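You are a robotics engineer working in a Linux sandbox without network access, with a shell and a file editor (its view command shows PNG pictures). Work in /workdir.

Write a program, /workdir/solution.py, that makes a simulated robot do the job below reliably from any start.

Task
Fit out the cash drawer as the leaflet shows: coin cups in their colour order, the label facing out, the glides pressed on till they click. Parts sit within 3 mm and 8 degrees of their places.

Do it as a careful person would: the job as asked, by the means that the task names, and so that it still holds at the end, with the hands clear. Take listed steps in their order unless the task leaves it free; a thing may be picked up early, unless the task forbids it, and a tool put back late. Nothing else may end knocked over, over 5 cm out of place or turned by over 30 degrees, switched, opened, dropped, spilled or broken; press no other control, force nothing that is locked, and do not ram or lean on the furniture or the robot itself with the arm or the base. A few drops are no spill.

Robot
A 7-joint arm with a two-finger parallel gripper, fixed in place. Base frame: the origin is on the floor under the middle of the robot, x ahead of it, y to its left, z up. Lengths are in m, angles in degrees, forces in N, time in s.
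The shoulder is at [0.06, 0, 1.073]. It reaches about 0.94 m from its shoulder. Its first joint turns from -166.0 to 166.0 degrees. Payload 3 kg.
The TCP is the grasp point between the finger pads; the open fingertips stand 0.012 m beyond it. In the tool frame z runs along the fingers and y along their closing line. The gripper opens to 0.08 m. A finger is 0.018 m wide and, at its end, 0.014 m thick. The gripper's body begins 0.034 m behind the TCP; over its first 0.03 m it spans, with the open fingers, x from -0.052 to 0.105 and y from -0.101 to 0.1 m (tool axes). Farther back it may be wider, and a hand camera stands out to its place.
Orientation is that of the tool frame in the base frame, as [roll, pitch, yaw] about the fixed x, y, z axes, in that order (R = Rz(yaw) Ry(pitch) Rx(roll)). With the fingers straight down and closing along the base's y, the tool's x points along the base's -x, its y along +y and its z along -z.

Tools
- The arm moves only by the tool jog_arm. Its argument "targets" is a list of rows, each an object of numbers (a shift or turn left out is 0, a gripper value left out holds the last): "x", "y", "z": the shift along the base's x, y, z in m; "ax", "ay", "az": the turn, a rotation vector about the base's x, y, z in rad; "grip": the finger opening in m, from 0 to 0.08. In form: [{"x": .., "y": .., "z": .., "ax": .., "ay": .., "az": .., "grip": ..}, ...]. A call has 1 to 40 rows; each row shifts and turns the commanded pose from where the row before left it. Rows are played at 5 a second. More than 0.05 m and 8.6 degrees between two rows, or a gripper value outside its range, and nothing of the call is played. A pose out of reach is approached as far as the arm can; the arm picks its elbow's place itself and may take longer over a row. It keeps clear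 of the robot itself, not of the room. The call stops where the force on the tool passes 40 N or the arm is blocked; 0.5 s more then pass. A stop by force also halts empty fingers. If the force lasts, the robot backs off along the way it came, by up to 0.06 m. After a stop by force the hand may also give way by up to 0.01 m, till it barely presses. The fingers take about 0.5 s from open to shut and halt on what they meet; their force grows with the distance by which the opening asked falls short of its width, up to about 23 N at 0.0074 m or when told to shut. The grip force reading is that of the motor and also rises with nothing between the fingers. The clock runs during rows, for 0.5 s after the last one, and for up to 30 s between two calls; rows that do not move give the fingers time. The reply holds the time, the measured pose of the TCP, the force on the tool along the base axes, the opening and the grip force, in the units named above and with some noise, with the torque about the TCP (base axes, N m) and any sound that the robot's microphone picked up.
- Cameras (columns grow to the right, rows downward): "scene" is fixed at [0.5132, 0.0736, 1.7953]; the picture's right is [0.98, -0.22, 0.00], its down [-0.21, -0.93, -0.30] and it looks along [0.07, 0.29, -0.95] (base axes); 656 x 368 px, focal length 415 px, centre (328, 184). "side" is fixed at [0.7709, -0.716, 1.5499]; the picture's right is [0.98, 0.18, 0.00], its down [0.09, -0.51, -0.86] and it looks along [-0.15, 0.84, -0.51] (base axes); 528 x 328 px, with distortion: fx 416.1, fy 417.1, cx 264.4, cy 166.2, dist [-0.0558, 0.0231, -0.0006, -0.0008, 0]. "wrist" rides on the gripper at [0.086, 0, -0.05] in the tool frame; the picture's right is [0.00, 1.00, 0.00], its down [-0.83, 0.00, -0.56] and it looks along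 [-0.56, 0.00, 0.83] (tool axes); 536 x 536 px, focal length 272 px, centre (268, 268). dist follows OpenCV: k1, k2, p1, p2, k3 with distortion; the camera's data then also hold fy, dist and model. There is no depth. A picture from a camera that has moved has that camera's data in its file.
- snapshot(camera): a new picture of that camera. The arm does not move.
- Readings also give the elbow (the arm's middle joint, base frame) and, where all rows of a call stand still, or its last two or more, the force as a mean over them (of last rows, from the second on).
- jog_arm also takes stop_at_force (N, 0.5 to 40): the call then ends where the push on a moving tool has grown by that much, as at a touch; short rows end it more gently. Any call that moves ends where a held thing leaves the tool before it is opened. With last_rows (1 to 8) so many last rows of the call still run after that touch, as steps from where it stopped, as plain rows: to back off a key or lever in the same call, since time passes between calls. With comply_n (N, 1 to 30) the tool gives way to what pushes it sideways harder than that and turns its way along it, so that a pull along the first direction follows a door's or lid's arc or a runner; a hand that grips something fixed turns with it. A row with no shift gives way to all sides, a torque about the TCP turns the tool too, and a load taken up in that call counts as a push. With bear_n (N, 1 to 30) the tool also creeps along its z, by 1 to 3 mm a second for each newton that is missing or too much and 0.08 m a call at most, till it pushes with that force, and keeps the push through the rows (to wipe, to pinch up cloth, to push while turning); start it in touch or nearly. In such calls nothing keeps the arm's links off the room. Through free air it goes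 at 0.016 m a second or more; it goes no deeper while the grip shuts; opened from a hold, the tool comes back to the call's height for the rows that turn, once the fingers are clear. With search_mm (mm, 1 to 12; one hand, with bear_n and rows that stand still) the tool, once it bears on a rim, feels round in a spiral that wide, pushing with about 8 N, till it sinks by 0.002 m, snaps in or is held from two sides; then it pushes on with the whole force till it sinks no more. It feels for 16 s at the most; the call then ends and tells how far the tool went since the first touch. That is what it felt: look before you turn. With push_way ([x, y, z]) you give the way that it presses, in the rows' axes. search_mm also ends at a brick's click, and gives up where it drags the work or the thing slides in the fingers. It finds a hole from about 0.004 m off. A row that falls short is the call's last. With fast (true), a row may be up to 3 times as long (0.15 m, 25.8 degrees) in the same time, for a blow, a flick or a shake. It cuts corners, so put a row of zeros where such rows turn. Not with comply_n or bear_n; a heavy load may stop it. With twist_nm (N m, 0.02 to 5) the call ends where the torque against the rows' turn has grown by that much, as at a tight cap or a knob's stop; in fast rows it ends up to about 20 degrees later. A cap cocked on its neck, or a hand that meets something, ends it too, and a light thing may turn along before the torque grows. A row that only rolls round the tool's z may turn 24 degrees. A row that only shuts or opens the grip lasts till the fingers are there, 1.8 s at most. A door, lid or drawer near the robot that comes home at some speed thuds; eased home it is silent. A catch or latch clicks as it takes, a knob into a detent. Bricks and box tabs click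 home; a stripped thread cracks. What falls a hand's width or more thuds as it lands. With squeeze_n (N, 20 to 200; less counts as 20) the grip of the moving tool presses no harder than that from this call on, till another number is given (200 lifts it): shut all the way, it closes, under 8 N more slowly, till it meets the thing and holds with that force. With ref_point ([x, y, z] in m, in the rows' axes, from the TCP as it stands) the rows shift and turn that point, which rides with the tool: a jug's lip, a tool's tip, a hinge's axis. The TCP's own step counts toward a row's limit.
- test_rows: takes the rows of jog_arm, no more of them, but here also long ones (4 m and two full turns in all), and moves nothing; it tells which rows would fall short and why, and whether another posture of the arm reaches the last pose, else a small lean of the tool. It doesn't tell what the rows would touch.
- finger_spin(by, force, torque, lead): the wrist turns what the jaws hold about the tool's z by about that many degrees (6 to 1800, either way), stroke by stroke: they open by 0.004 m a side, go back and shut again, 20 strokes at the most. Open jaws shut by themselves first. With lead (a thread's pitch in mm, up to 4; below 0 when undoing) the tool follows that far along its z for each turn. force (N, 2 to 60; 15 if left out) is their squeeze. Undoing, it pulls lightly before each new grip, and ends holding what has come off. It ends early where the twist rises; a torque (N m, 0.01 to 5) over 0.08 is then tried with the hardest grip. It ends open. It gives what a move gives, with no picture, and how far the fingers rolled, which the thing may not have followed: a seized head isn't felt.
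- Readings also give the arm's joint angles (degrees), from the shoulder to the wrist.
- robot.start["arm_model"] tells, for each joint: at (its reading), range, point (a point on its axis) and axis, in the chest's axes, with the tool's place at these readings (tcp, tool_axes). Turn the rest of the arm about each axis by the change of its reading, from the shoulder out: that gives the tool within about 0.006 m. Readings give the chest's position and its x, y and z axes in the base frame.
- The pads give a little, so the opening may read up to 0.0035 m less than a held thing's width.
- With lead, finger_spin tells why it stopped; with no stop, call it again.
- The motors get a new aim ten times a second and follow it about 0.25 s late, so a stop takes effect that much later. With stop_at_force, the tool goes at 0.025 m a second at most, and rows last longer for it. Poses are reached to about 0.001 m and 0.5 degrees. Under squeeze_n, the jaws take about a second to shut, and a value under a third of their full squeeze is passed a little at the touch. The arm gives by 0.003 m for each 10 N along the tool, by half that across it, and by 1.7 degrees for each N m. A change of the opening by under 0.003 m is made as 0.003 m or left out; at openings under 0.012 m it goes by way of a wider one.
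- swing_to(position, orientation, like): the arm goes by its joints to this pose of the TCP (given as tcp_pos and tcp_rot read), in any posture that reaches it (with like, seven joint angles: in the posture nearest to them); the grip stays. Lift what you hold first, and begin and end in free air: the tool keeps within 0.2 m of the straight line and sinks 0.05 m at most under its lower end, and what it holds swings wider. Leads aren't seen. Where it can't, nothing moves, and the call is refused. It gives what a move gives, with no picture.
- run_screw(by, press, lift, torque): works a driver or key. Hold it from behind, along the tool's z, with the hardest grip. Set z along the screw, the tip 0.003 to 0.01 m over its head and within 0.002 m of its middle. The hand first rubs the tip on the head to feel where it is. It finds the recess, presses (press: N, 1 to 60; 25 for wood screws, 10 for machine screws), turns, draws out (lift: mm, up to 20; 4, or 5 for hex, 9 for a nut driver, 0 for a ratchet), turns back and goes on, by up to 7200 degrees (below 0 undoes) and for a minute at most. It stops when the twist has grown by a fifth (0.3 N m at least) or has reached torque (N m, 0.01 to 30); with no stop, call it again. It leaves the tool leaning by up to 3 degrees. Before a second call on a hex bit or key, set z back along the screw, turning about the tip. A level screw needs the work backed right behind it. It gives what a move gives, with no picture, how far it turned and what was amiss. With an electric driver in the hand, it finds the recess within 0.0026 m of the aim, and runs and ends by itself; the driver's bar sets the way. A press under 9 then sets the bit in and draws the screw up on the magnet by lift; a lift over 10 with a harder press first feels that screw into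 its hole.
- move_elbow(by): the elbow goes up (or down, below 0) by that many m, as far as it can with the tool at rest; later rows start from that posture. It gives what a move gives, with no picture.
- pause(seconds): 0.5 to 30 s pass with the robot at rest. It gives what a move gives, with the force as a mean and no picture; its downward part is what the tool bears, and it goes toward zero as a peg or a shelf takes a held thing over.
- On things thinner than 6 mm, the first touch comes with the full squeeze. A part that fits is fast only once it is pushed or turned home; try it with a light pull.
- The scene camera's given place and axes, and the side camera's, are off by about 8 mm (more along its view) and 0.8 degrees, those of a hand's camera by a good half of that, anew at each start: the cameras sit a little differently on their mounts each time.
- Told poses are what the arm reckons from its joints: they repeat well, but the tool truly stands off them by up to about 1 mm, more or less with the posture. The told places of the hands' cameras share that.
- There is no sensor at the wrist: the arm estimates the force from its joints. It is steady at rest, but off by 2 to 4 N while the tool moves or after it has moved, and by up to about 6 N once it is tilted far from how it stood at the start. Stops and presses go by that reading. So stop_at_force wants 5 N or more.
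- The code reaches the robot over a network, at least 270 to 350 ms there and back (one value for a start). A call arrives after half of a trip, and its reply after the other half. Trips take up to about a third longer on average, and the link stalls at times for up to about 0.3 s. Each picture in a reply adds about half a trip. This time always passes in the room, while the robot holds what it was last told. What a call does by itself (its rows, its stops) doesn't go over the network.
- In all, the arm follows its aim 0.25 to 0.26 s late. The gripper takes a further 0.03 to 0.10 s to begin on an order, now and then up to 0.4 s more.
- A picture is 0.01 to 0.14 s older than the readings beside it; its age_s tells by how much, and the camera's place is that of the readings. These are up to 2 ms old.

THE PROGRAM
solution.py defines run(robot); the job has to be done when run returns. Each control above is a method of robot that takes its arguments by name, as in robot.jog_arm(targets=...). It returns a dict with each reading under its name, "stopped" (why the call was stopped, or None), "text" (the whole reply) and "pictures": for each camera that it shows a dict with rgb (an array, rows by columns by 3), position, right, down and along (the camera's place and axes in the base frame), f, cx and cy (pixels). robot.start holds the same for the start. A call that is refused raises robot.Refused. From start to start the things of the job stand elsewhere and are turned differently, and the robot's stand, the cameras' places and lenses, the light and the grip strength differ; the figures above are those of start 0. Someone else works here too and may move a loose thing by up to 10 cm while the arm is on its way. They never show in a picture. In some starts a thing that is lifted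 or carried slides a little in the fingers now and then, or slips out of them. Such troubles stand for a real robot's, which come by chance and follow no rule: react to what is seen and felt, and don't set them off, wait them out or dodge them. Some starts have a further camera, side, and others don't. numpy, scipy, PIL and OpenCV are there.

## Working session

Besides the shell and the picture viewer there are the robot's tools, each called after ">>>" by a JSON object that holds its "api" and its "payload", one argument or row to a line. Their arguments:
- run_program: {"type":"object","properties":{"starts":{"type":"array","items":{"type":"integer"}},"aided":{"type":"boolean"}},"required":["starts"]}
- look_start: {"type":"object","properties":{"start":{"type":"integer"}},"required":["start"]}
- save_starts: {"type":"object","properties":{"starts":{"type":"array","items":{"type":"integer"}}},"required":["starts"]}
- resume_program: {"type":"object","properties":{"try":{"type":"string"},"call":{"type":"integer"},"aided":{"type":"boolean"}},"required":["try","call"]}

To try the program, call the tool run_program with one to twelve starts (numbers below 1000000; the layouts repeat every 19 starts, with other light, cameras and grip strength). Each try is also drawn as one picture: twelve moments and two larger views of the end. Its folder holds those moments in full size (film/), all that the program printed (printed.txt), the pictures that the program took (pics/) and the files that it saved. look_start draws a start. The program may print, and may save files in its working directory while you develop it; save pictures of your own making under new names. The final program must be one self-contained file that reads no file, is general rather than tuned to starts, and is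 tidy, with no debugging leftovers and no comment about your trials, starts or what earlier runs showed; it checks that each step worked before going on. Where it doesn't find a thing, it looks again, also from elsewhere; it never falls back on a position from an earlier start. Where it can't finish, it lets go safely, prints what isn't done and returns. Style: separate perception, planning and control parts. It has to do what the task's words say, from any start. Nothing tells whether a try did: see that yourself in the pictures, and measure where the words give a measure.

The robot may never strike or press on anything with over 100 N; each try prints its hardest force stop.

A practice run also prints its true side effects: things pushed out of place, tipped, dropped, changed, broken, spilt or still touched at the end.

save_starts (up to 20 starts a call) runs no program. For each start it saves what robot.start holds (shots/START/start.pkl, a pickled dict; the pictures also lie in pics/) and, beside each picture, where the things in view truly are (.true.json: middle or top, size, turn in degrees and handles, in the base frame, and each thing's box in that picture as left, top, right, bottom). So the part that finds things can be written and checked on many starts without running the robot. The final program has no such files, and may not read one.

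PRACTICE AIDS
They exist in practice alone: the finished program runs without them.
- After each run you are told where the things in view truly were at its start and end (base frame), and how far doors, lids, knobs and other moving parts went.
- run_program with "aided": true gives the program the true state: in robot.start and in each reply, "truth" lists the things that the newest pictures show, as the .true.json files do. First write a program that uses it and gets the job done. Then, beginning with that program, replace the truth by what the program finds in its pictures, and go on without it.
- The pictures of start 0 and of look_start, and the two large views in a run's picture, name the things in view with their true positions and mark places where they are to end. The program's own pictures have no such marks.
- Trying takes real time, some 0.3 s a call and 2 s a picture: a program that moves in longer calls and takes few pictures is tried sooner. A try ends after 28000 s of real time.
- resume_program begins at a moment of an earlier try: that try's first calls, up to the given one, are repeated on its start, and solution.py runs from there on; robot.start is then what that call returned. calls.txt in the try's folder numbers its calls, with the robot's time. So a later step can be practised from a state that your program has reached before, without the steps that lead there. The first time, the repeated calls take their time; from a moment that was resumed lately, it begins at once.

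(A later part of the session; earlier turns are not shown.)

```bash
cd /workdir && wc -l src/*.py && ls dev && cat dev/build.sh && cat src/47_fallen.py src/50_bench.py
```

```text
   24 src/00_head.py
  233 src/10_geometry.py
  164 src/20_shapes.py
  104 src/25_kinds.py
  186 src/30_pictures.py
   65 src/35_search.py
   53 src/40_drawer.py
   84 src/45_colours.py
   84 src/47_fallen.py
  199 src/50_bench.py
  194 src/60_planning.py
   63 src/70_arm.py
  207 src/75_hand.py
  181 src/80_job.py
 1841 total
_all.py
a1.py
a2.py
a3.py
ba.py
build.sh
c.sh
c1.py
ed.py
f1.py
f2.py
f3.py
f4.py
g1.py
g1_023_start4.pkl
g1_023_start5.pkl
g2.py
g3.py
g4.py
g5.py
geo.py
h1.py
he0.npy
hooks.py
ih.py
ih2.py
ih3.py
ih4.py
ih5.py
k1.py
l1.py
l2.py
lg.sh
lib.py
m1.py
m2.py
m3.py
m4.py
m5.py
m6.py
m7.py
m8.py
m9.py
md0.pkl
md1.0.pkl
md2.2.pkl
mem.py
mont.py
more.py
p1.py
p2.py
p3.py
p4.py
p5.py
q1.py
q2.py
q3.py
q4.py
q5.py
q6.py
q7.py
r1.py
reg.py
reg2.py
restore.py
sh.py
sm.py
src_019b
src_024
sv.py
t1.py
t2.py
t3.py
v.py
x1.py
x_drop.py
x_fric.py
x_glide.py
x_label.py
x_right.py
xlib.py
#!/bin/bash
# build.sh [final]
cd /workdir
python - "$@" <<'P'
import glob,sys
s='\n\n'.join(open(f).read().rstrip('\n')+'\n' for f in sorted(glob.glob('src/[0-9]*.py')))
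if 'final' not in sys.argv:
    import os
    h=open('dev/hooks.py').read()
    s+=h.replace('#MORE',open('dev/more.py').read() if os.path.exists('dev/more.py') else '')
    for f in sys.argv[1:]: s+='\n'+open(f).read()
compile(s,'solution.py','exec'); open('solution.py','w').write(s); print(len(s.split('\n')),'lines')
P
# ----------------------------------------------------------------------------
# Perception: parts that have fallen, and may lie any way up
# ----------------------------------------------------------------------------

def paint_map(picture, paint, white, known):
    """From -1 to 1: how surely each pixel has a colour; 0 where one of the known things may lend it."""
    smooth = cv2.GaussianBlur(picture.rgb.astype(np.float32), (0, 0), 0.7) / white
    share = np.mean([painted(smooth, paint, strictness) for strictness in (1.0, 1.1, 1.2)], 0)
    if paint == "white":
        grey = np.minimum(smooth.min(2), 255)
        share *= grey > 1.15 * cv2.medianBlur(grey.astype(np.uint8), 61)
    share = cv2.morphologyEx(share.astype(np.float32), cv2.MORPH_OPEN, np.ones((4, 4)))
    rows, columns = np.nonzero(share)
    rays, lent = picture.rays(np.c_[columns, rows]), np.zeros(len(rows), bool)
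    for shape, T in known:
        lent |= shape.hides(apply(inverse(T), picture.eye + 1000 * rays), apply(inverse(T), picture.eye), 2.0)
    share[rows[lent], columns[lent]] = 0.5
    return 2 * share - 1


def traces(pictures, maps, frame, region, others):
    """Points of a region at which all pictures that could show the colour do, and two at least; the clearest first."""
    points = apply(frame, grid(np.arange(*region[:2], 3), np.arange(*region[2:], 3), np.arange(4, 76, 3)))
    hits = np.array([map_coordinates(m, p.project(points).T[::-1], order=0) for p, m in zip(pictures, maps)])
    points, hits = points[(hits > 0).sum(0) > 1], hits[:, (hits > 0).sum(0) > 1]
    hits *= [picture.shows(points, others) for picture in pictures]
    points, found = points[((hits > 0).sum(0) > 1) & (hits > -0.5).all(0)], []
    while len(points):
        crowd = cKDTree(points).query_ball_point(points, 12, return_length=True)
        if crowd.max() < 10:
            break
        found.append(points[np.linalg.norm(points - points[crowd.argmax()], axis=1) < 25].mean(0))
        points = points[np.linalg.norm(points - found[-1], axis=1) > 35]
    return found


def attitudes(kind):
    """Turns about a kind's middle, spread evenly over all the ways that it can lie."""
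    return [upright(0, 0, 0, yaw) @ pose(turn=(0, tip, 0)) @ upright(0, 0, 0, spin) @ pose(-kind.middle)
            for tip in range(0, 181, 18 if kind.period else 90)
            for yaw in np.linspace(0, 360, max(1, round(20 * math.sin(math.radians(tip)))), endpoint=False)
            for spin in range(0, kind.period or 1, 18)]


def lay_on_colour(pictures, maps, kind, seed, others):
    """Poses near the seed in which a kind's main body covers the most of its colour and the least else, the best first."""
    half, shifts = 70, grid(*[span(15, 2.5)] * 3)
    views, found = [], []
    for picture, values in zip(pictures, maps):
        centre = picture.project(seed).round()
        pixels = centre + grid(span(half, 1), span(half, 1))
        rays = unit(picture.rays(pixels))
        shown = picture.shows(picture.eye + rays * (np.linalg.norm(seed - picture.eye) - 6), others)
        patch = map_coordinates(values, pixels.T[::-1], order=0)
        patch = np.where(shown, patch, np.maximum(patch, 0)).reshape(2 * half + 1, -1).T.astype(np.float32)
        views.append((picture, centre, patch, np.clip(picture.project(seed + shifts) - centre, -25, 25).round().astype(int) + 25))
    for turn in attitudes(kind):
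        body, cover = apply(shifted(turn, seed), kind.shape.corners[0]), 0
        for picture, centre, patch, steps_aside in views:
            stencil = np.zeros((2 * half - 49, 2 * half - 49), np.float32)
            cv2.fillConvexPoly(stencil, cv2.convexHull((picture.project(body) - centre + half - 25).round().astype(np.int32)), 1)
            cover = cover + cv2.matchTemplate(patch, stencil, cv2.TM_CCORR)[steps_aside[:, 1], steps_aside[:, 0]]
        found.append((cover.max(), shifted(turn, seed + shifts[cover.argmax()])))
    return [T for _, T in sorted(found, key=lambda item: -item[0])]


def find_lying(pictures, maps, kind, seed, others):
    """The pose and the fit of a part that lies anyhow near the seed."""
    jitter = np.random.default_rng(0).normal(size=(250, 6)) * np.repeat([1.3, 6.0], 3)
    jitter = np.array([about(kind.middle, six) for six in jitter])

    def shaken(T):
        scores = sum(Sighting(picture, kind.shape, T, others).scores(T @ jitter, 1.6) for picture in pictures)
        return scores.max(), T @ jitter[scores.argmax()]

    def refined(T, lean):
        return settle(pictures, kind.shape, T, (3, 3, 3, lean, lean, 8), others, (6, 6, 4, 4, 2.5, 2), kind.middle)

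    guesses = sorted(map(shaken, lay_on_colour(pictures, maps, kind, seed, others)[:200]), key=lambda item: -item[0])
    T, fit = max((refined(T, 8) for _, T in guesses[:24]), key=lambda found: found[1].merit)
    if kind is GLIDE and bore_is_on_top(pictures, T, others):
        return T @ about(kind.middle, (0, 0, 0, 180, 0, 0)), fit
    standing = refined(levelled(T, kind.middle), 0)
    return standing if tilt_of(T) < 30 and standing[1].support > fit.support - 0.06 else (T, fit)
# ----------------------------------------------------------------------------
# Perception: the parts on the bench and in the hand
# ----------------------------------------------------------------------------

@dataclasses.dataclass(eq=False)
class Part:
    kind: Kind
    pose: np.ndarray
    colour: str = None
    handled: bool = False
    fitted: bool = False
    home: np.ndarray = None    # where it can be put back

    @property
    def fallen(self):
        return tilt_of(self.pose) > 3 + 3 * self.kind.sag

    @property
    def stance(self):
        """The pose that a grip on it refers to."""
        return self.pose if self.fallen else levelled(self.pose, self.kind.grip)


class Bench:
    """What is known of the drawer, the parts and the hand camera."""

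    def __init__(self, picture):
        self.lens = inverse(picture.tool) @ picture.told
        self.mount, self.white = np.eye(4), np.ones(3)
        self.drawer = None
        self.parts = []
        self.spots = []
        self.misses = []
        self.blocked = []
        self.upset = set()

    def things(self, but=None):
        return [(DRAWER, self.drawer), (LEAFLET, self.drawer)] + [(p.kind.shape, p.pose) for p in self.parts if p is not but]

    def spare(self, kind, colour=None):
        return [p for p in self.parts if p.kind is kind and not p.fitted and colour in (None, p.colour)]

    def missing(self, kind):
        return len(kind.places) - sum(p.kind is kind for p in self.parts)

    def in_drawer(self, part):
        return (abs(apply(inverse(self.drawer), part.pose[:3, 3])[:2]) < (165, 135)).all()

    def vacate(self, part):
        """Notes the spot that a part leaves free."""
        kind = part.kind
        if part.home is None or not self.in_drawer(part):
            part.home = part.pose
        if not self.in_drawer(part) and not part.fallen and (kind.levels is LOOSE or kind.is_long):
            self.spots.append(part.pose[:3, 3] + SLOT_DEPTH * Z * kind.is_long)

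    def occupy(self, point):
        self.spots = [spot for spot in self.spots if np.linalg.norm((spot - point)[:2]) > 25]

    def doubt(self, part):
        """Forgets a part, and notes that it gave trouble where it seemed to be."""
        if part.handled:
            self.upset.add(part.kind)
        self.misses.append(part)
        self.parts.remove(part)

    def troubles(self, part):
        return sum(p.kind is part.kind and p.fallen == part.fallen and np.linalg.norm((p.pose - part.pose)[:3, 3]) < 8
                   for p in self.misses)

    def balance(self, picture):
        """Takes the drawer's grey as white."""
        grey = np.median(surface_colours([picture], self.drawer, grid(span(60, 10), [-111], [RIM])), 0)
        self.white = grey / grey.mean()

    def search(self, kind, pictures, region):
        """Adds the standing parts of a kind that are in a region of the drawer's frame and not known yet."""
        yaws = np.arange(0, 180 if kind.is_plate else kind.period or 1, 1.0 if kind.is_long else 4.0)
        prior = (3, 3, 3, kind.sag / 3, 0, 4 * bool(kind.period))
        apart, others, found = (200, 10) if kind.is_long else (14, 14), self.things(), []
        for evidence, T in sweep(pictures, kind.shape, self.drawer, region, kind.levels, yaws, 2.0, 1.3,
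                                 self.missing(kind) + 4, others, apart):
            T, fit = settle(pictures, kind.shape, T @ about(kind.grip, (0, 0, 0, kind.sag, 0, 0)), prior, others, pivot=kind.grip)
            part = Part(kind, self.squared(kind, T, pictures))
            if evidence > 0.12 * len(pictures) and self.troubles(part) < 3:
                found.append((fit.support + 0.3 * evidence - 0.05 * self.troubles(part), part, fit))
        for _, part, fit in sorted(found, key=lambda candidate: -candidate[0]):
            if self.missing(kind) and self.believable(part, pictures, fit):
                self.parts.append(part)

    def forget_moved(self, pictures):
        """Forgets the loose parts that the pictures should show and don't."""
        for part in [p for p in self.parts if not p.fitted and p.kind.is_loose]:
            others = self.things(part)
            if all(picture.shows(apply(part.pose, part.kind.corners), others).mean() > 0.7 for picture in pictures):
                _, fit = settle(pictures, part.kind.shape, part.pose, (1, 1, 0.5, 0, 0, 1), others)
                if not self.believable(part, pictures, fit, part):
                    self.parts.remove(part)

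    def paint_maps(self, pictures, paint):
        alike = {"brass": ("brass", "yellow"), "white": ("white", None)}.get(paint, ("brass", paint))
        known = [(p.kind.shape, p.pose) for p in self.parts if p.colour in alike]
        return [paint_map(picture, paint, self.white, known) for picture in pictures]

    def traces(self, kind, pictures, region):
        """(colour, point) wherever a region shows a colour that a missing part of the kind has."""
        paints = [paint for paint in kind.paints if kind is not CUP or all(p.colour != paint for p in self.parts)]
        return [(paint, point) for paint in paints
                for point in traces(pictures, self.paint_maps(pictures, paint), self.drawer, region, self.things())[:4]]

    def identify(self, kind, pictures, paint, seed):
        """Adds the part of a kind that lies at a trace, if there is one."""
        T, fit = find_lying(pictures, self.paint_maps(pictures, paint), kind, seed, self.things())
        part = Part(kind, T, paint)
        if not part.fallen:
            part.pose = self.squared(kind, T, pictures)
        if self.believable(part, pictures, fit):
            self.parts.append(part)

    def squared(self, kind, T, pictures):
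        """Stands a part on the nearest known level, finds a plate's ends, and tells front from back."""
        local = inverse(self.drawer) @ T
        rise = min((level - local[2, 3] for level in kind.levels), key=abs)
        T = shifted(T, rise * Z) if abs(rise) < 2.5 and not kind.sag else T
        about_face = upright(0, 0, 0, 180)
        if kind.is_plate and abs(wrap(yaw_of(local) - yaw_of(kind.places[0]))) > 90:
            T = T @ about_face
        if kind is LABEL and print_on(pictures, T @ about_face) > max(0.06, 2 * print_on(pictures, T)):
            T = T @ about_face
        if kind is LOCK:
            T = max(T, T @ about_face, key=lambda T: faintest(pictures, barrel_shape(), T, self.things()))
        if kind.is_long:
            poses = np.array([T @ pose(along * X) for along in span(30, 0.5)])
            T = poses[sum(Sighting(p, kind.shape, T, self.things()).scores(poses, 0.8) for p in pictures).argmax()]
        return T

    def believable(self, part, pictures, fit, known=None):
        """Whether a fit shows a part of that kind where nothing else is; notes its colour."""
        kind, others = part.kind, self.things(known)
        middle = apply(part.pose, [kind.middle])
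        sunk = apply(part.pose, kind.corners)[:, 2].min() < self.drawer[2, 3] - 4
        if sunk or fit.support < (0.68 if kind is GLIDE and kind in self.upset else 0.55) or fit.count < 20:
            return False
        if any(shape.distance(apply(inverse(T), middle)) < 3 for shape, T in others[known is not None:]):
            return False
        if kind is GLIDE and (bore_is_on_top(pictures, part.pose, others) or not all(
                outshines_ground(picture, middle[0]) for picture in pictures if picture.shows(middle, others)[0])):
            return False
        colour = paint_of(pictures, kind, part.pose, others, self.white) if kind.paints else None
        if kind.paints and (colour is None or part.colour not in (None, colour)):
            return False
        part.colour = colour
        return True

    def refit(self, part, picture):
        """Measures a part again from near; tells whether it is still there."""
        kind, others = part.kind, self.things(part)
        loose = kind.is_loose
        prior = (*[2.0 if loose else 0.7] * 2, 0.4, kind.sag / 3, 0, (2.0 if loose else 0.5) * bool(kind.period))
        guesses = [part.pose]
        if loose:
            yaws = span(24, 3) if kind.period else [0]
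            guesses += [T for _, T in sweep([picture], kind.shape, part.pose, (-24, 24, -24, 24), [0], yaws, 1.5, 2.0, 2, others)]
        T, fit = max((settle([picture], kind.shape, T, prior, others, (6, 4, 2.5, 2), kind.grip) for T in guesses),
                     key=lambda found: found[1].merit)
        if not self.believable(dataclasses.replace(part, pose=T), [picture], fit, part):
            return False
        if kind.is_plate:
            poses = np.array([T @ pose(along * X) for along in span(5, 0.1)])
            scores = Sighting(picture, plate_ends(*kind.size[::2]), T, others).scores(poses, 0.8)
            T = poses[scores.argmax()]
        part.pose = T
        return True

    def in_hand(self, part, picture, held):
        """The part's pose in the tool frame, from what it was before; it may have slid down and turned since."""
        kind = part.kind
        marks = plate_corners(*kind.size[::2]) if kind.is_plate else kind.shape
        turns = span(30, 1.5) if kind is WEIGHT else np.zeros(1)
        overlap = FINGERTIP - apply(held, kind.size[2] * Z)[2]
        most = 0.0
        for slide in np.arange(-1, max(overlap, 1), 0.5):
            T = shifted(picture.tool @ held, -slide * Z)
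            poses = np.array([T @ upright(0, 0, 0, turn) for turn in turns])
            scores = Sighting(picture, marks, T).scores(poses, 1.0) + 0.04 * (slide <= 1) + 0.04 * (abs(turns) < 2)
            if scores.max() > most:
                most, guess = scores.max(), inverse(picture.tool) @ poses[scores.argmax()] if slide > 1.5 else held

        def placement(x):
            return [picture.tool @ offset(x) @ guess]

        prior = (0.1, 0.15, 0.1) if kind.is_plate else (0.6, 0.15, 1.0)
        fit = fit_edges([(picture, kind.shape, ())], placement, (*prior, *kind.sway), reaches=(6, 4, 2.5, 2))
        return offset(fit.x) @ guess if fit.support > 0.4 else held

    def drawer_in(self, picture):
        """The drawer's pose as this very picture shows it, which cancels the arm's and the camera's errors."""
        T, fit = sight_drawer(picture, self.drawer, np.repeat([0.7, 0.08], 3), self.things()[2:])
        return T if fit.support > 0.4 else self.drawer
```

```bash
cd /workdir && cat src/60_planning.py
```

```text
# ----------------------------------------------------------------------------
# Planning: poses that the arm reaches and that touch nothing
# ----------------------------------------------------------------------------

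TWIST_RANGE = (-188.0, 98.0)
SKYLINE = 80.0


def hand_pose(position, heading, lean=0.0):
    """Fingers down, the camera looking toward the heading; a lean swings the fingertips that way."""
    return upright(*position, heading) @ pose(turn=(0, 180, 0)) @ pose(turn=(0, -lean, 0))


def tip_depth(lean):
    """How far the fingertips reach below the tool's point."""
    return FINGERTIP * math.cos(math.radians(lean)) + 8 * abs(math.sin(math.radians(lean)))


def grip_pose(kind, heading, lean, higher=0.0):
    """The tool's pose in the frame of a part that it holds."""
    x, y, z = kind.grip
    return hand_pose((x, y, max(z, kind.tips + tip_depth(lean)) + higher), heading, lean)


class Reach:
    """What the arm can reach, from the lengths in its model."""

    def __init__(self, start):
        model = start["arm_model"]
        axes, origin = np.array(start["chest axes"]), 1000 * np.array(start["chest position"])
        self.shoulder, elbow, wrist, tcp = 1000 * np.array([*(model["point"][i] for i in (1, 3, 4)), model["tcp"]]) @ axes + origin
        self.length = np.linalg.norm(elbow - self.shoulder) + np.linalg.norm(wrist - elbow)
        fingers = np.array(model["tool_axes"][2]) @ axes
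        self.back, self.aside = (tcp - wrist) @ fingers, np.linalg.norm(np.cross(tcp - wrist, fingers))

    def slack(self, T):
        """How much farther the arm could stretch."""
        x, y, z = apply(inverse(T), self.shoulder)
        return self.length - math.hypot(math.hypot(x, y) - self.aside, z + self.back)

    def bearing(self, position):
        return math.degrees(math.atan2(*(position - self.shoulder)[1::-1]))

    def posture(self, T):
        """Position, tilt of the fingers as a rotation vector, and twist of the last joint."""
        axis = np.cross(-Z, T[:3, 2])
        tilt = unit(axis) * math.degrees(math.atan2(np.linalg.norm(axis), -T[2, 2]))
        heading = yaw_of(pose(turn=-tilt) @ T) + 180
        middle = np.mean(TWIST_RANGE)
        return np.r_[T[:3, 3], tilt, middle + wrap(self.bearing(T[:3, 3]) - heading - middle)]

    def tool(self, posture):
        return moved(hand_pose(posture[:3], self.bearing(posture[:3]) - posture[6]), np.r_[0, 0, 0, posture[3:6]])

    def allows(self, T, slack=3.0):
        return self.slack(T) >= slack and TWIST_RANGE[0] <= self.posture(T)[6] <= TWIST_RANGE[1]


class Planner:
    """Chooses viewpoints, grips and routes among the things on the bench."""

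    def __init__(self, reach, bench):
        self.reach, self.bench = reach, bench

    def clearance(self, points, but=None):
        """The distance from points to the nearest thing."""
        least = np.inf
        for shape, T in self.bench.things(but):
            local, corners = apply(inverse(T), points), np.vstack(shape.corners)
            near = ((local > corners.min(0) - 25) & (local < corners.max(0) + 25)).all(1)
            if near.any():
                least = min(least, shape.distance(local[near]))
        return least

    def viewpoint(self, target, heading, distance, lean=0.0):
        """A pose from which the camera looks at a point of the drawer's frame, about as asked."""
        hand = hand_points(80)
        choices = grid(span(90, 10), np.arange(0, 45, 5), (0, 30, 60))
        for turn, more, back in choices[np.argsort(abs(choices) @ (1, 1.5, 1))]:
            T = self.bench.drawer @ hand_pose(target, heading + turn, lean + more)
            T = T @ pose(-apply(self.bench.lens, (distance + back) * Z))
            points = apply(T, hand)
            if (self.reach.allows(T, 15) and points[:, 2].min() > self.bench.drawer[2, 3] + SKYLINE
                    and self.clearance(points) > 20):
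                return T
        raise Setback("no viewpoint is within reach")

    def rating(self, T, part, least, width=None):
        """The cost of a tool pose at a part; infinite if the arm can't take it or the hand has not the least room."""
        hand = hand_points(opening_for(width or part.kind.width))
        over_boards = apply(T, hand[hand[:, 2] < -30])[:, 2].min() - self.bench.drawer[2, 3] - max(LOOSE)
        if over_boards < least or not self.reach.allows(T):
            return np.inf
        room = min(self.clearance(apply(T, hand), part), over_boards)
        cost = 0.5 * max(0, 25 - self.reach.slack(T)) + 2 * max(0, 5 - room) + 0.02 * abs(self.reach.posture(T)[6])
        cost += 20 * sum(np.linalg.norm(T[:3, 3] - B[:3, 3]) < 12 and abs(T[:3, 1] @ B[:3, 1]) > 0.87 for B in self.bench.blocked)
        return cost if room > least else np.inf

    def hold(self, part, start, goal):
        """The best hold for carrying a part from a pose to a goal pose, which may be None.

        Gives the tool's pose in the part's frame and the goal turned as suits the arm, or None.
        """
        kind, best, least = part.kind, None, np.inf
        turns = np.arange(0, 360, kind.period or 10)

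        @functools.cache
        def cost(at_goal, *grip):
            T = (goal if at_goal else levelled(start, kind.grip)) @ grip_pose(kind, *grip)
            if at_goal and kind is LABEL:
                T = shifted(T, max(0.0, self.bench.drawer[2, 3] + RIM + 18 - T[2, 3]) * Z)
            return self.rating(T, part, 0.5 if at_goal or goal is None else 2.0)

        for price, *way in sorted((0.4 * abs(lean) + higher, lean, higher) for lean in span(48, 4) for higher in {0, kind.leeway}):
            for heading in kind.headings if price < least else ():
                first = price + cost(False, heading, *way)
                for turn in turns if first < least else ():
                    total = first + (0 if goal is None else cost(True, (heading + turn) % 360, *way))
                    if total < least:
                        best, least = (grip_pose(kind, heading, *way), goal if goal is None else goal @ upright(0, 0, 0, turn)), total
        return best

    def free_spots(self, part):
        """The spots that parts have left, the nearest to a part first."""
        return sorted(self.bench.spots, key=lambda spot: np.linalg.norm(spot - part.pose[:3, 3]))

    def stopover(self, part, goal):
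        """A hold and a free spot for setting a part down where it can be gripped anew for its goal."""
        first = self.hold(part, part.pose, None)
        for spot in self.free_spots(part) if first else ():
            for turn in sorted(span(180, 30), key=abs):
                T = upright(*spot, yaw_of(part.pose) + turn)
                if (self.rating(T @ first[0], part) < 8 and self.clearance(apply(T, part.kind.samples), part) > 6
                        and self.hold(part, T, goal)):
                    return first[0], T
        raise Setback(f"the {part.kind.name} can't be gripped where it is")

    def pinches(self, part):
        """(cost, tool pose in the part's frame, width) for the ways in which a fallen part can be gripped from above."""
        kind, back = part.kind, inverse(part.pose)
        ground = apply(part.pose, kind.corners)[:, 2].min()
        for point, axes, width in kind.pinches:
            point, hand = apply(part.pose, point), hand_points(opening_for(width))
            slopes = {round(math.degrees(math.atan2(-x, y)) / 3) * 3: abs(z)
                      for x, y, z in sorted(np.array(axes) @ back[:3, :3], key=lambda axis: -abs(axis[2])) if abs(z) < 0.3}
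            for (heading, slope), turn, lean in itertools.product(slopes.items(), (0, 180), span(48, 8)):
                least = max(0.0, ground + 1.5 + tip_depth(lean) - point[2])
                for higher in np.unique(np.maximum(least, (0, 5, 9))) if least < 10 else ():
                    T = hand_pose(point + higher * Z, heading + turn, lean)
                    cost = self.rating(T, part, 0.5, width) + 30 * slope + 1.5 * higher
                    if cost < np.inf and kind.shape.distance(apply(back @ T, hand)) > 0.3:
                        yield cost, back @ T, width

    def righting(self, part):
        """A grip on a fallen part, its width, and a tool pose in which the part stands on a free spot as upright as can be."""
        ways = [(cost + tilt_of(hand_pose((0, 0, 0), 0, lean) @ inverse(grip)), grip, width, lean)
                for cost, grip, width in self.pinches(part) for lean in np.arange(-48, 41, 4)]
        for _, grip, width, lean in sorted(ways, key=lambda way: way[0]):
            body, hand = apply(inverse(grip), part.kind.samples), hand_points(opening_for(width))
            for spot, heading in itertools.product(self.free_spots(part), range(0, 360, 30)):
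                T = hand_pose(spot, heading, lean)
                T = shifted(T, (spot - apply(T @ inverse(grip), part.kind.middle)) * (1, 1, 0))
                T = shifted(T, (spot[2] - apply(T, np.vstack([body, hand[hand[:, 2] > -30]]))[:, 2].min()) * Z)
                if self.rating(T, part, 4.0, width) < 8 and self.clearance(apply(T, body), part) > 12:
                    return grip, width, T
        raise Setback(f"the fallen {part.kind.name} can't be gripped where it lies")

    def press_pose(self, part, tool):
        """The tool, turned as it is, with its fingertips on a part's crown; a thin edge gets one fingertip."""
        low = np.clip(-40 * tool[2, 0], -7, 7)
        aside = 6 if part.kind.width < 5 else 0
        return shifted(tool, apply(part.pose, part.kind.crown) - apply(tool, (low, aside, 12)))

    def route(self, start, goal, body, length):
        """Poses that lead up, across and down to the goal, with the body's points clear of everything."""
        floor = self.bench.drawer[2, 3] + SKYLINE

        def raised(T):
            return shifted(T, max(0.0, floor - apply(T, body)[:, 2].min()) * Z)

        first, last = self.reach.posture(raised(start)), self.reach.posture(raised(goal))
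        porch = np.r_[apply(self.bench.drawer, (0, -110, 0))[:2], max(first[2], last[2]), 0, 0, 0]
        for corners in ([first, last], [first, np.r_[porch, first[6]], np.r_[porch, last[6]], last]):
            across = [raised(start)] + [raised(T) for a, b in zip(corners, corners[1:]) for T in self.sweep(a, b, length)]
            if all(self.reach.slack(T) > 0 and LEAFLET.distance(apply(inverse(self.bench.drawer) @ T, body)) > 4 for T in across):
                break
        poses = [start] + across + [goal]
        return [T for a, b in zip(poses, poses[1:]) if np.abs(change(a, b)).max() > 0.3 for T in steps(a, b, length + 2, 8)]

    def sweep(self, a, b, length):
        way = b - a
        turn = abs(way[6] - wrap(self.reach.bearing(b[:3]) - self.reach.bearing(a[:3])))
        count = max(1, math.ceil(max(np.linalg.norm(way[:3]) / length, math.hypot(turn, *way[3:6]) / 7)))
        return [self.reach.tool(a + way * (i + 1) / count) for i in range(count)]
```

```bash
cd /workdir && cat src/75_hand.py src/80_job.py
```

```text
# ----------------------------------------------------------------------------
# Control: taking, carrying, fitting and pressing a part
# ----------------------------------------------------------------------------

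TOUCH = 8.0
CLEAR, HOVER = 40.0, 55.0
SLIDE = 8.0

# How a part is offered to its place, round by round: the gap at which it is lined up, and the sidesteps tried.
OFFERS = [(2, [(0, 0)]),
          (5, [(0, 0), (0.8, 0), (-0.8, 0), (0, 0.7), (0, -0.7)]),
          (9, [(0, 0), (0.8, 0.7), (-0.8, 0.7), (0.8, -0.7), (-0.8, -0.7), (1.6, 0), (-1.6, 0), (0, 1.4), (0, -1.4)])]


class Hand:
    """The arm among the things on the bench, with the part that it holds."""

    def __init__(self, arm, planner):
        self.arm, self.planner, self.bench = arm, planner, planner.bench
        self.part = self.held = self.width = None

    def travel(self, goal):
        body = hand_points(round(self.arm.opening))
        if self.part:
            body = np.vstack([body, apply(self.held, self.part.kind.corners) + SLIDE * Z])
        if not self.arm.follow(self.planner.route(self.arm.tool, goal, body, 20 if self.part else 40)):
            raise Setback("the arm was stopped on its way")

    def rise(self, by, length=8):
        return self.arm.move(shifted(self.arm.tool, by * Z), length)

    def sink(self, by):
        return self.arm.move(shifted(self.arm.tool, -max(by, 0.0) * Z), 1.5, stop_at_force=TOUCH)

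    def approach(self, goal, heights):
        """Comes down to these heights over the goal, one after the other; False at a touch."""
        for height in heights:
            stage = shifted(goal, height * Z)
            if not self.arm.steer(stage, np.clip((self.arm.tool[2, 3] - stage[2, 3]) / 4, 1.0, 5.0), stop_at_force=TOUCH):
                return False
        return True

    def line_up(self, goal, within):
        """Backs off and comes in again till the tool stands right at the goal; False at a touch."""
        arm, away = self.arm, self.bench.drawer[:3, :3] @ (3, -1.5, 4)
        for _ in range(8):
            error = change(arm.tool, goal)
            if np.linalg.norm(error[:2]) < within and abs(error[3:]).max() < 0.45:
                break
            aim = moved(arm.tool, error * 0.5)
            if not arm.follow([shifted(aim, away), shifted(aim, away), aim], stop_at_force=TOUCH):
                return False
        return True

    def picture(self):
        return self.arm.picture().mounted(self.bench.mount)

    def look(self, *view):
        self.travel(self.planner.viewpoint(*view))
        self.arm.grip(80)
        return self.picture()

    def sight(self, part, grip):
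        """Hovers over a part and measures it; tells whether it stands about as was thought."""
        kind = part.kind
        before = part.stance @ grip
        self.travel(shifted(before, HOVER * Z) @ pose(57 * X * (kind is LONG_DIVIDER)))
        self.arm.grip(opening_for(kind.width))
        if not self.bench.refit(part, self.picture()):
            raise Setback(f"the {kind.name} is not where it was")
        return abs(change(before, part.stance @ grip)).max() < 5

    def grasps(self):
        return max(0.35 * self.width, self.width - 4) < self.arm.opening < self.width + 2

    def take(self, part, grip, width):
        arm, kind, goal = self.arm, part.kind, part.stance @ grip
        part.handled, self.width = True, width
        if not self.approach(goal, (26, 16, 6, 0)):
            self.rise(1.5)
            if arm.tool[2, 3] > goal[2, 3] + 6:
                self.bench.blocked.append(goal)
                raise Setback(f"the fingers met something over the {kind.name}")
        arm.grip(0)
        if not self.grasps():
            arm.grip(opening_for(width))
            self.bench.blocked.append(goal)
            raise Setback(f"the fingers missed the {kind.name}")
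        miss = change(np.eye(4), inverse(arm.tool) @ part.pose @ grip)
        self.part, self.held = part, offset(miss * (1, 0, 1, 0, 1, 0)) @ inverse(grip)
        self.bench.vacate(part)
        if not self.rise(20, 4):
            raise Setback(f"the {kind.name} did not come up")

    def holding(self):
        if self.part and not self.grasps():
            self.part = None
        return self.part is not None

    def height(self):
        """The height of the held part's foot in the drawer's frame."""
        return (self.arm.tool @ self.held)[2, 3] - self.bench.drawer[2, 3]

    def confirm_hold(self):
        name = self.part.kind.name
        if not self.holding():
            raise Setback(f"the {name} slipped out")

    def measure(self):
        """Looks at the held part and the drawer together; gives the drawer's pose."""
        part, picture = self.part, self.picture()
        self.confirm_hold()
        if not part.kind.is_long:
            self.held = self.bench.in_hand(part, picture, self.held)
        part.pose = picture.tool @ self.held
        return self.bench.drawer_in(picture)

    def offer(self, goal, gap, lead, lowest):
        """Lines the held part up at a height over a pose, and lowers it till it touches or is down to lowest."""
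        level, back = goal[2, 3] - self.bench.drawer[2, 3], inverse(self.held)
        x, y, _, turn = lead[0] if lead else (0, 0, 0, 0)
        way = [goal @ pose((x, y, z - level), (0, turn, 0)) @ back for x, y, z, turn in [(x, y, gap, turn), *lead]]
        if self.approach(way[0], (5, 0)) and self.line_up(way[0], self.part.kind.play):
            stages = zip([self.arm.tool] + way[1:], way[1:])
            self.arm.follow([T for a, b in stages for T in steps(a, b, 1.0, 1.5)], stop_at_force=1.5 * TOUCH)
            self.sink(self.height() - lowest)

    def lower(self, goal, mouth, entered, lowest=0.0, lead=()):
        """Lowers the held part toward a pose, and tries round it till its foot has come below entered.

        A divider's slide in the fingers can't be seen; it shows in that it ends twice at one height far below the mouth.
        """
        kind, place, ends = self.part.kind, inverse(self.bench.drawer) @ goal, []
        lowest = max(lowest, place[2, 3] - 1.5)
        for gap, sidesteps in OFFERS:
            self.travel(shifted(goal, (max(RIM, mouth) + 18 - place[2, 3]) * Z) @ inverse(self.held))
            drawer = self.measure()
            for x, y in sidesteps:
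                self.offer(drawer @ shifted(place, (x, y, 0)), mouth + gap, lead, lowest)
                if self.height() > entered and gap > 5 and x == y == 0 and not kind.is_plate:
                    self.arm.feel(3.0, 10)
                    self.sink(self.height() - lowest)
                self.confirm_hold()
                end = self.height()
                if end < entered or kind.is_long and end < mouth - 26 and any(abs(end - other) < 0.8 for other in ends):
                    return
                ends.append(end)
                self.rise(mouth + gap + 7 - end, 3)
        raise Setback(f"the {kind.name} does not go in")

    def insert(self, goal):
        """Puts the held part into its place in the drawer and lets go."""
        kind = self.part.kind
        self.lower(goal, kind.mouth, kind.entered, kind.lowest, kind.lead)
        self.release(goal)

    def set_down(self, spot):
        """Stands the held part on a board, or in its slot there, and lets go."""
        level = spot[2, 3] - self.bench.drawer[2, 3]
        self.lower(spot, level + SLOT_DEPTH, level + 9)
        self.release(spot)

    def stand_up(self, part, grip, width, tool):
        """Takes a fallen part, turns it about upright with this pose of the tool and sets it down."""
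        self.travel(shifted(part.pose @ grip, HOVER * Z))
        self.arm.grip(opening_for(width))
        self.take(part, grip, width)
        self.travel(shifted(tool, 20 * Z))
        self.confirm_hold()
        self.let_down(23)

    def let_down(self, depth):
        """Lowers the held part till it touches, by this much at most, and lets go."""
        if not self.sink(depth):
            self.rise(2)
        self.release(self.arm.tool @ self.held)

    def release(self, at):
        self.arm.grip(opening_for(self.width))
        self.bench.occupy(at[:3, 3])
        self.part.pose, self.part = at, None
        self.rise(CLEAR)

    def press(self, part, force):
        """Presses on a part with the fingertips; gives how far it then stands above its place, and how far they slid."""
        arm, tool = self.arm, self.planner.press_pose(part, self.arm.tool)
        arm.grip(50 if part.kind is PULL else 0)
        arm.move(shifted(tool, (arm.tool[2, 3] - tool[2, 3]) * Z), 8)
        if self.approach(tool, (14,)):
            arm.steer(shifted(tool, -(force / 2 + 4) * Z), 1.2, stop_at_force=force)
        else:
            arm.move(shifted(arm.tool, (tool[2, 3] - 6 - arm.tool[2, 3]) * Z), 1.2, stop_at_force=force)
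        error = change(tool, arm.tool)
        self.rise(25)
        return error[2] - 0.8, np.linalg.norm(error[:2])

    def withdraw(self):
        """Puts back what it holds, and comes up clear of everything."""
        if self.holding():
            try:
                if tilt_of(self.part.home) > 10 or self.part.fallen:
                    raise Setback("the part has no place to go back to")
                self.set_down(self.part.home)
            except Setback:
                if self.holding():
                    self.let_down(self.height())
        self.rise(max(0.0, self.bench.drawer[2, 3] + SKYLINE + 30 - self.arm.tool[2, 3]))
# ----------------------------------------------------------------------------
# Control: the steps of the job
# ----------------------------------------------------------------------------

# A view is the point looked at, the heading, the distance and the lean, in the drawer's frame.
OVERVIEW = ((0, -20, 30), 90, 300, 0)
SURVEY = [(AHEAD, ((0, -150, 30), 90, 200, 0)), (None, ((150, -40, 30), 10, 230, 0)),
          (RIGHT, ((300, -50, 20), 10, 270, -15)), (RIGHT, ((290, -60, 20), 90, 280, -15)),
          (LEAFLET, ((90, 170, 100), 90, 240, 25)),
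          (LEFT, ((-290, -60, 20), 90, 280, -15)), (LEFT, ((-300, -50, 20), 180, 280, -15)),
          (None, ((-140, -40, 30), 180, 230, 15)), (AHEAD, ((0, -130, 30), 270, 200, -15))]


class Job:
    def __init__(self, robot):
        self.arm, self.reach = Arm(robot), Reach(robot.start)
        self.cameras = list(robot.start["pictures"])
        self.bench = Bench(self.arm.picture())
        self.planner = Planner(self.reach, self.bench)
        self.hand = Hand(self.arm, self.planner)
        self.order = None

    def find_drawer(self):
        """Spots the drawer with all cameras, from several stands of the arm if need be, and confirms it from near."""
        arm, reach = self.arm, self.reach
        ahead = reach.bearing(arm.tool[:3, 3])
        for turn in (0, -45, 45, 0, -90, 90):
            for guess in spot_drawer([arm.picture(camera) for camera in self.cameras], reach.shoulder)[:2]:
                self.bench.drawer = guess
                picture = self.hand.look(*OVERVIEW)
                sight = catch_drawer(picture, guess, 42)
                if sight:
                    return picture, *sight
            stand = reach.posture(hand_pose(apply(upright(*reach.shoulder, ahead + turn), (330, 0, 90)), ahead + turn))
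            arm.move(shifted(arm.tool, max(0.0, stand[2] - arm.tool[2, 3]) * Z), 40)
            arm.follow(self.planner.sweep(reach.posture(arm.tool), stand, 40))
        raise Setback("the drawer was not found")

    def survey(self):
        """Looks at the drawer from all round to measure it and the camera; finds the parts and reads the leaflet."""
        bench, sights = self.bench, [self.find_drawer()]
        overview, seen, _ = sights[0]
        guess, pictures = upright(*seen[:3, 3], yaw_of(seen)), collections.defaultdict(list, {AHEAD: [overview]})
        for subject, view in SURVEY:
            bench.mount, bench.drawer = calibrate(sights, guess)
            self.arm.raise_elbow()
            picture = self.hand.look(*view)
            pictures[subject].append(picture)
            sight = catch_drawer(picture, bench.drawer, 15)
            if sight:
                sights.append((picture, *sight))
        bench.mount, bench.drawer = calibrate(sights, guess)
        for picture in itertools.chain(*pictures.values()):
            picture.mounted(bench.mount)
        bench.balance(overview)
        for kind in KINDS:
            bench.search(kind, pictures[kind.store], kind.store)
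        self.order = read_cup_order(pictures[LEAFLET][0], bench.drawer, bench.white)

    def read_leaflet(self):
        """Looks at the leaflet from other sides till the cups' order is clear."""
        for x, distance in ((130, 170), (0, 200), (-120, 190), (60, 300)):
            if self.order is None:
                picture = self.hand.look((x, 160, 80), 90, distance, 25)
                self.order = read_cup_order(picture, self.bench.drawer, self.bench.white)
        if self.order is None:
            raise Setback("the cups' order could not be read")

    def views(self, point, distance, count):
        """Pictures of a point of the drawer's frame from several sides."""
        headings = (90, 10, 200) if point[0] > 0 else (90, 180, 340)
        return [self.hand.look(point, heading, distance, -15) for heading in headings[:count]]

    def look_round(self, kind, x, y):
        """Brings what is known of the parts round a place up to date; fallen ones of the kind are looked at from near."""
        bench, upset = self.bench, kind in self.bench.upset
        region = (x - 220, min(x + 220, RIGHT[1]), max(y - 220, RIGHT[2]), y + 220)
        pictures = self.views((x, y, 20), 280, 2 + upset)
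        bench.forget_moved(pictures)
        for paint, point in bench.traces(kind, pictures, region) if upset else ():
            with contextlib.suppress(Setback):
                if bench.missing(kind):
                    bench.identify(kind, self.views(apply(inverse(bench.drawer), point), 190, 3), paint, point)
        for other in filter(bench.missing, KINDS):
            bench.search(other, pictures, region)

    def find(self, kind, colour):
        """A spare part of a kind; missing ones are looked for under the hand, on their board and then all round."""
        bench = self.bench
        here, home = apply(inverse(bench.drawer), self.arm.tool[:3, 3])[:2], np.reshape(kind.store, (2, 2)).mean(1)
        around = sorted(grid((-300, 0, 300), (-150, 40)), key=lambda spot: np.linalg.norm(spot - here))
        for looks, spot in enumerate([here, home, *around]):
            if bench.spare(kind, colour) and (looks > 1 or not bench.missing(kind)):
                break
            if looks > 1:
                bench.upset.add(kind)
            with contextlib.suppress(Setback):
                self.look_round(kind, *spot)
        if not bench.spare(kind, colour):
            raise Setback(f"no {kind.name} was found")
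        return min(bench.spare(kind, colour), key=lambda part: (bench.troubles(part), not bench.in_drawer(part), part.fallen,
                                                                np.linalg.norm(part.pose[:3, 3] - self.reach.shoulder)))

    def fetch(self, part, goal):
        """Takes a part so that it can be put at the goal, by way of a stopover if need be; gives the goal as turned."""
        for _ in range(5):
            hold = self.planner.hold(part, part.pose, goal)
            grip, target = hold or self.planner.stopover(part, goal)
            if self.hand.sight(part, grip):
                self.hand.take(part, grip, part.kind.width)
                if hold:
                    return target
                self.hand.set_down(target)
        raise Setback(f"the {part.kind.name} could not be taken")

    def secure(self, part, goal, clicks):
        """Presses a part home or looks how it stands; tells whether it is in its place."""
        hand, kind = self.hand, part.kind
        if not kind.push:
            hand.rise(HOVER - CLEAR)
            picture = hand.picture()
            if not self.bench.refit(part, picture):
                return False
            error = change(self.bench.drawer_in(picture) @ inverse(self.bench.drawer) @ goal, part.pose)
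            return np.linalg.norm(error[:2]) < 3 and abs(error[2]) < 2.5 and np.linalg.norm(error[3:]) < 6
        for force in (kind.push, kind.push + 7.5, kind.push + 15):
            proud, slide = hand.press(part, force)
            if abs(proud) < 1.8 and (kind is not GLIDE or self.arm.clicks > clicks):
                return True
            if not -1.8 < proud < 14 or slide > 4:
                return False
        return abs(proud) < 0.7

    def fit(self, kind, place, colour):
        """Fits one part, and starts over if that goes wrong."""
        for tries_left in range(9, -1, -1):
            part = self.find(kind, colour)
            try:
                if part.fallen:
                    self.hand.stand_up(part, *self.planner.righting(part))
                    self.bench.doubt(part)
                    continue
                goal = self.fetch(part, self.bench.drawer @ place)
                clicks = self.arm.clicks
                self.hand.insert(goal)
                part.fitted = bool(self.secure(part, goal, clicks))
                if part.fitted:
                    return
            except Setback:
                if not tries_left:
                    raise
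                self.hand.withdraw()
                self.bench.doubt(part)
        raise Setback(f"the {kind.name} does not sit in its place")

    def run(self):
        self.survey()
        self.read_leaflet()
        for kind in KINDS:
            for i, place in enumerate(kind.places):
                self.fit(kind, place, self.order[i] if kind is CUP else None)
        self.hand.travel(self.planner.viewpoint(*OVERVIEW))

    def give_up(self):
        if self.bench.drawer is not None:
            self.hand.withdraw()

    def undone(self):
        counts = {kind: len(kind.places) - sum(p.kind is kind and p.fitted for p in self.bench.parts) for kind in KINDS}
        return ", ".join(f"{count} {kind.name}{'s' if count > 1 else ''}" for kind, count in counts.items() if count)


def run(robot):
    job = Job(robot)
    try:
        job.run()
    except (Setback, robot.Refused) as trouble:
        print(f"Stopped: {trouble}.")
        with contextlib.suppress(robot.Refused):
            job.give_up()
    print(f"Not fitted: {job.undone()}." if job.undone() else "The drawer is fitted out.")
```

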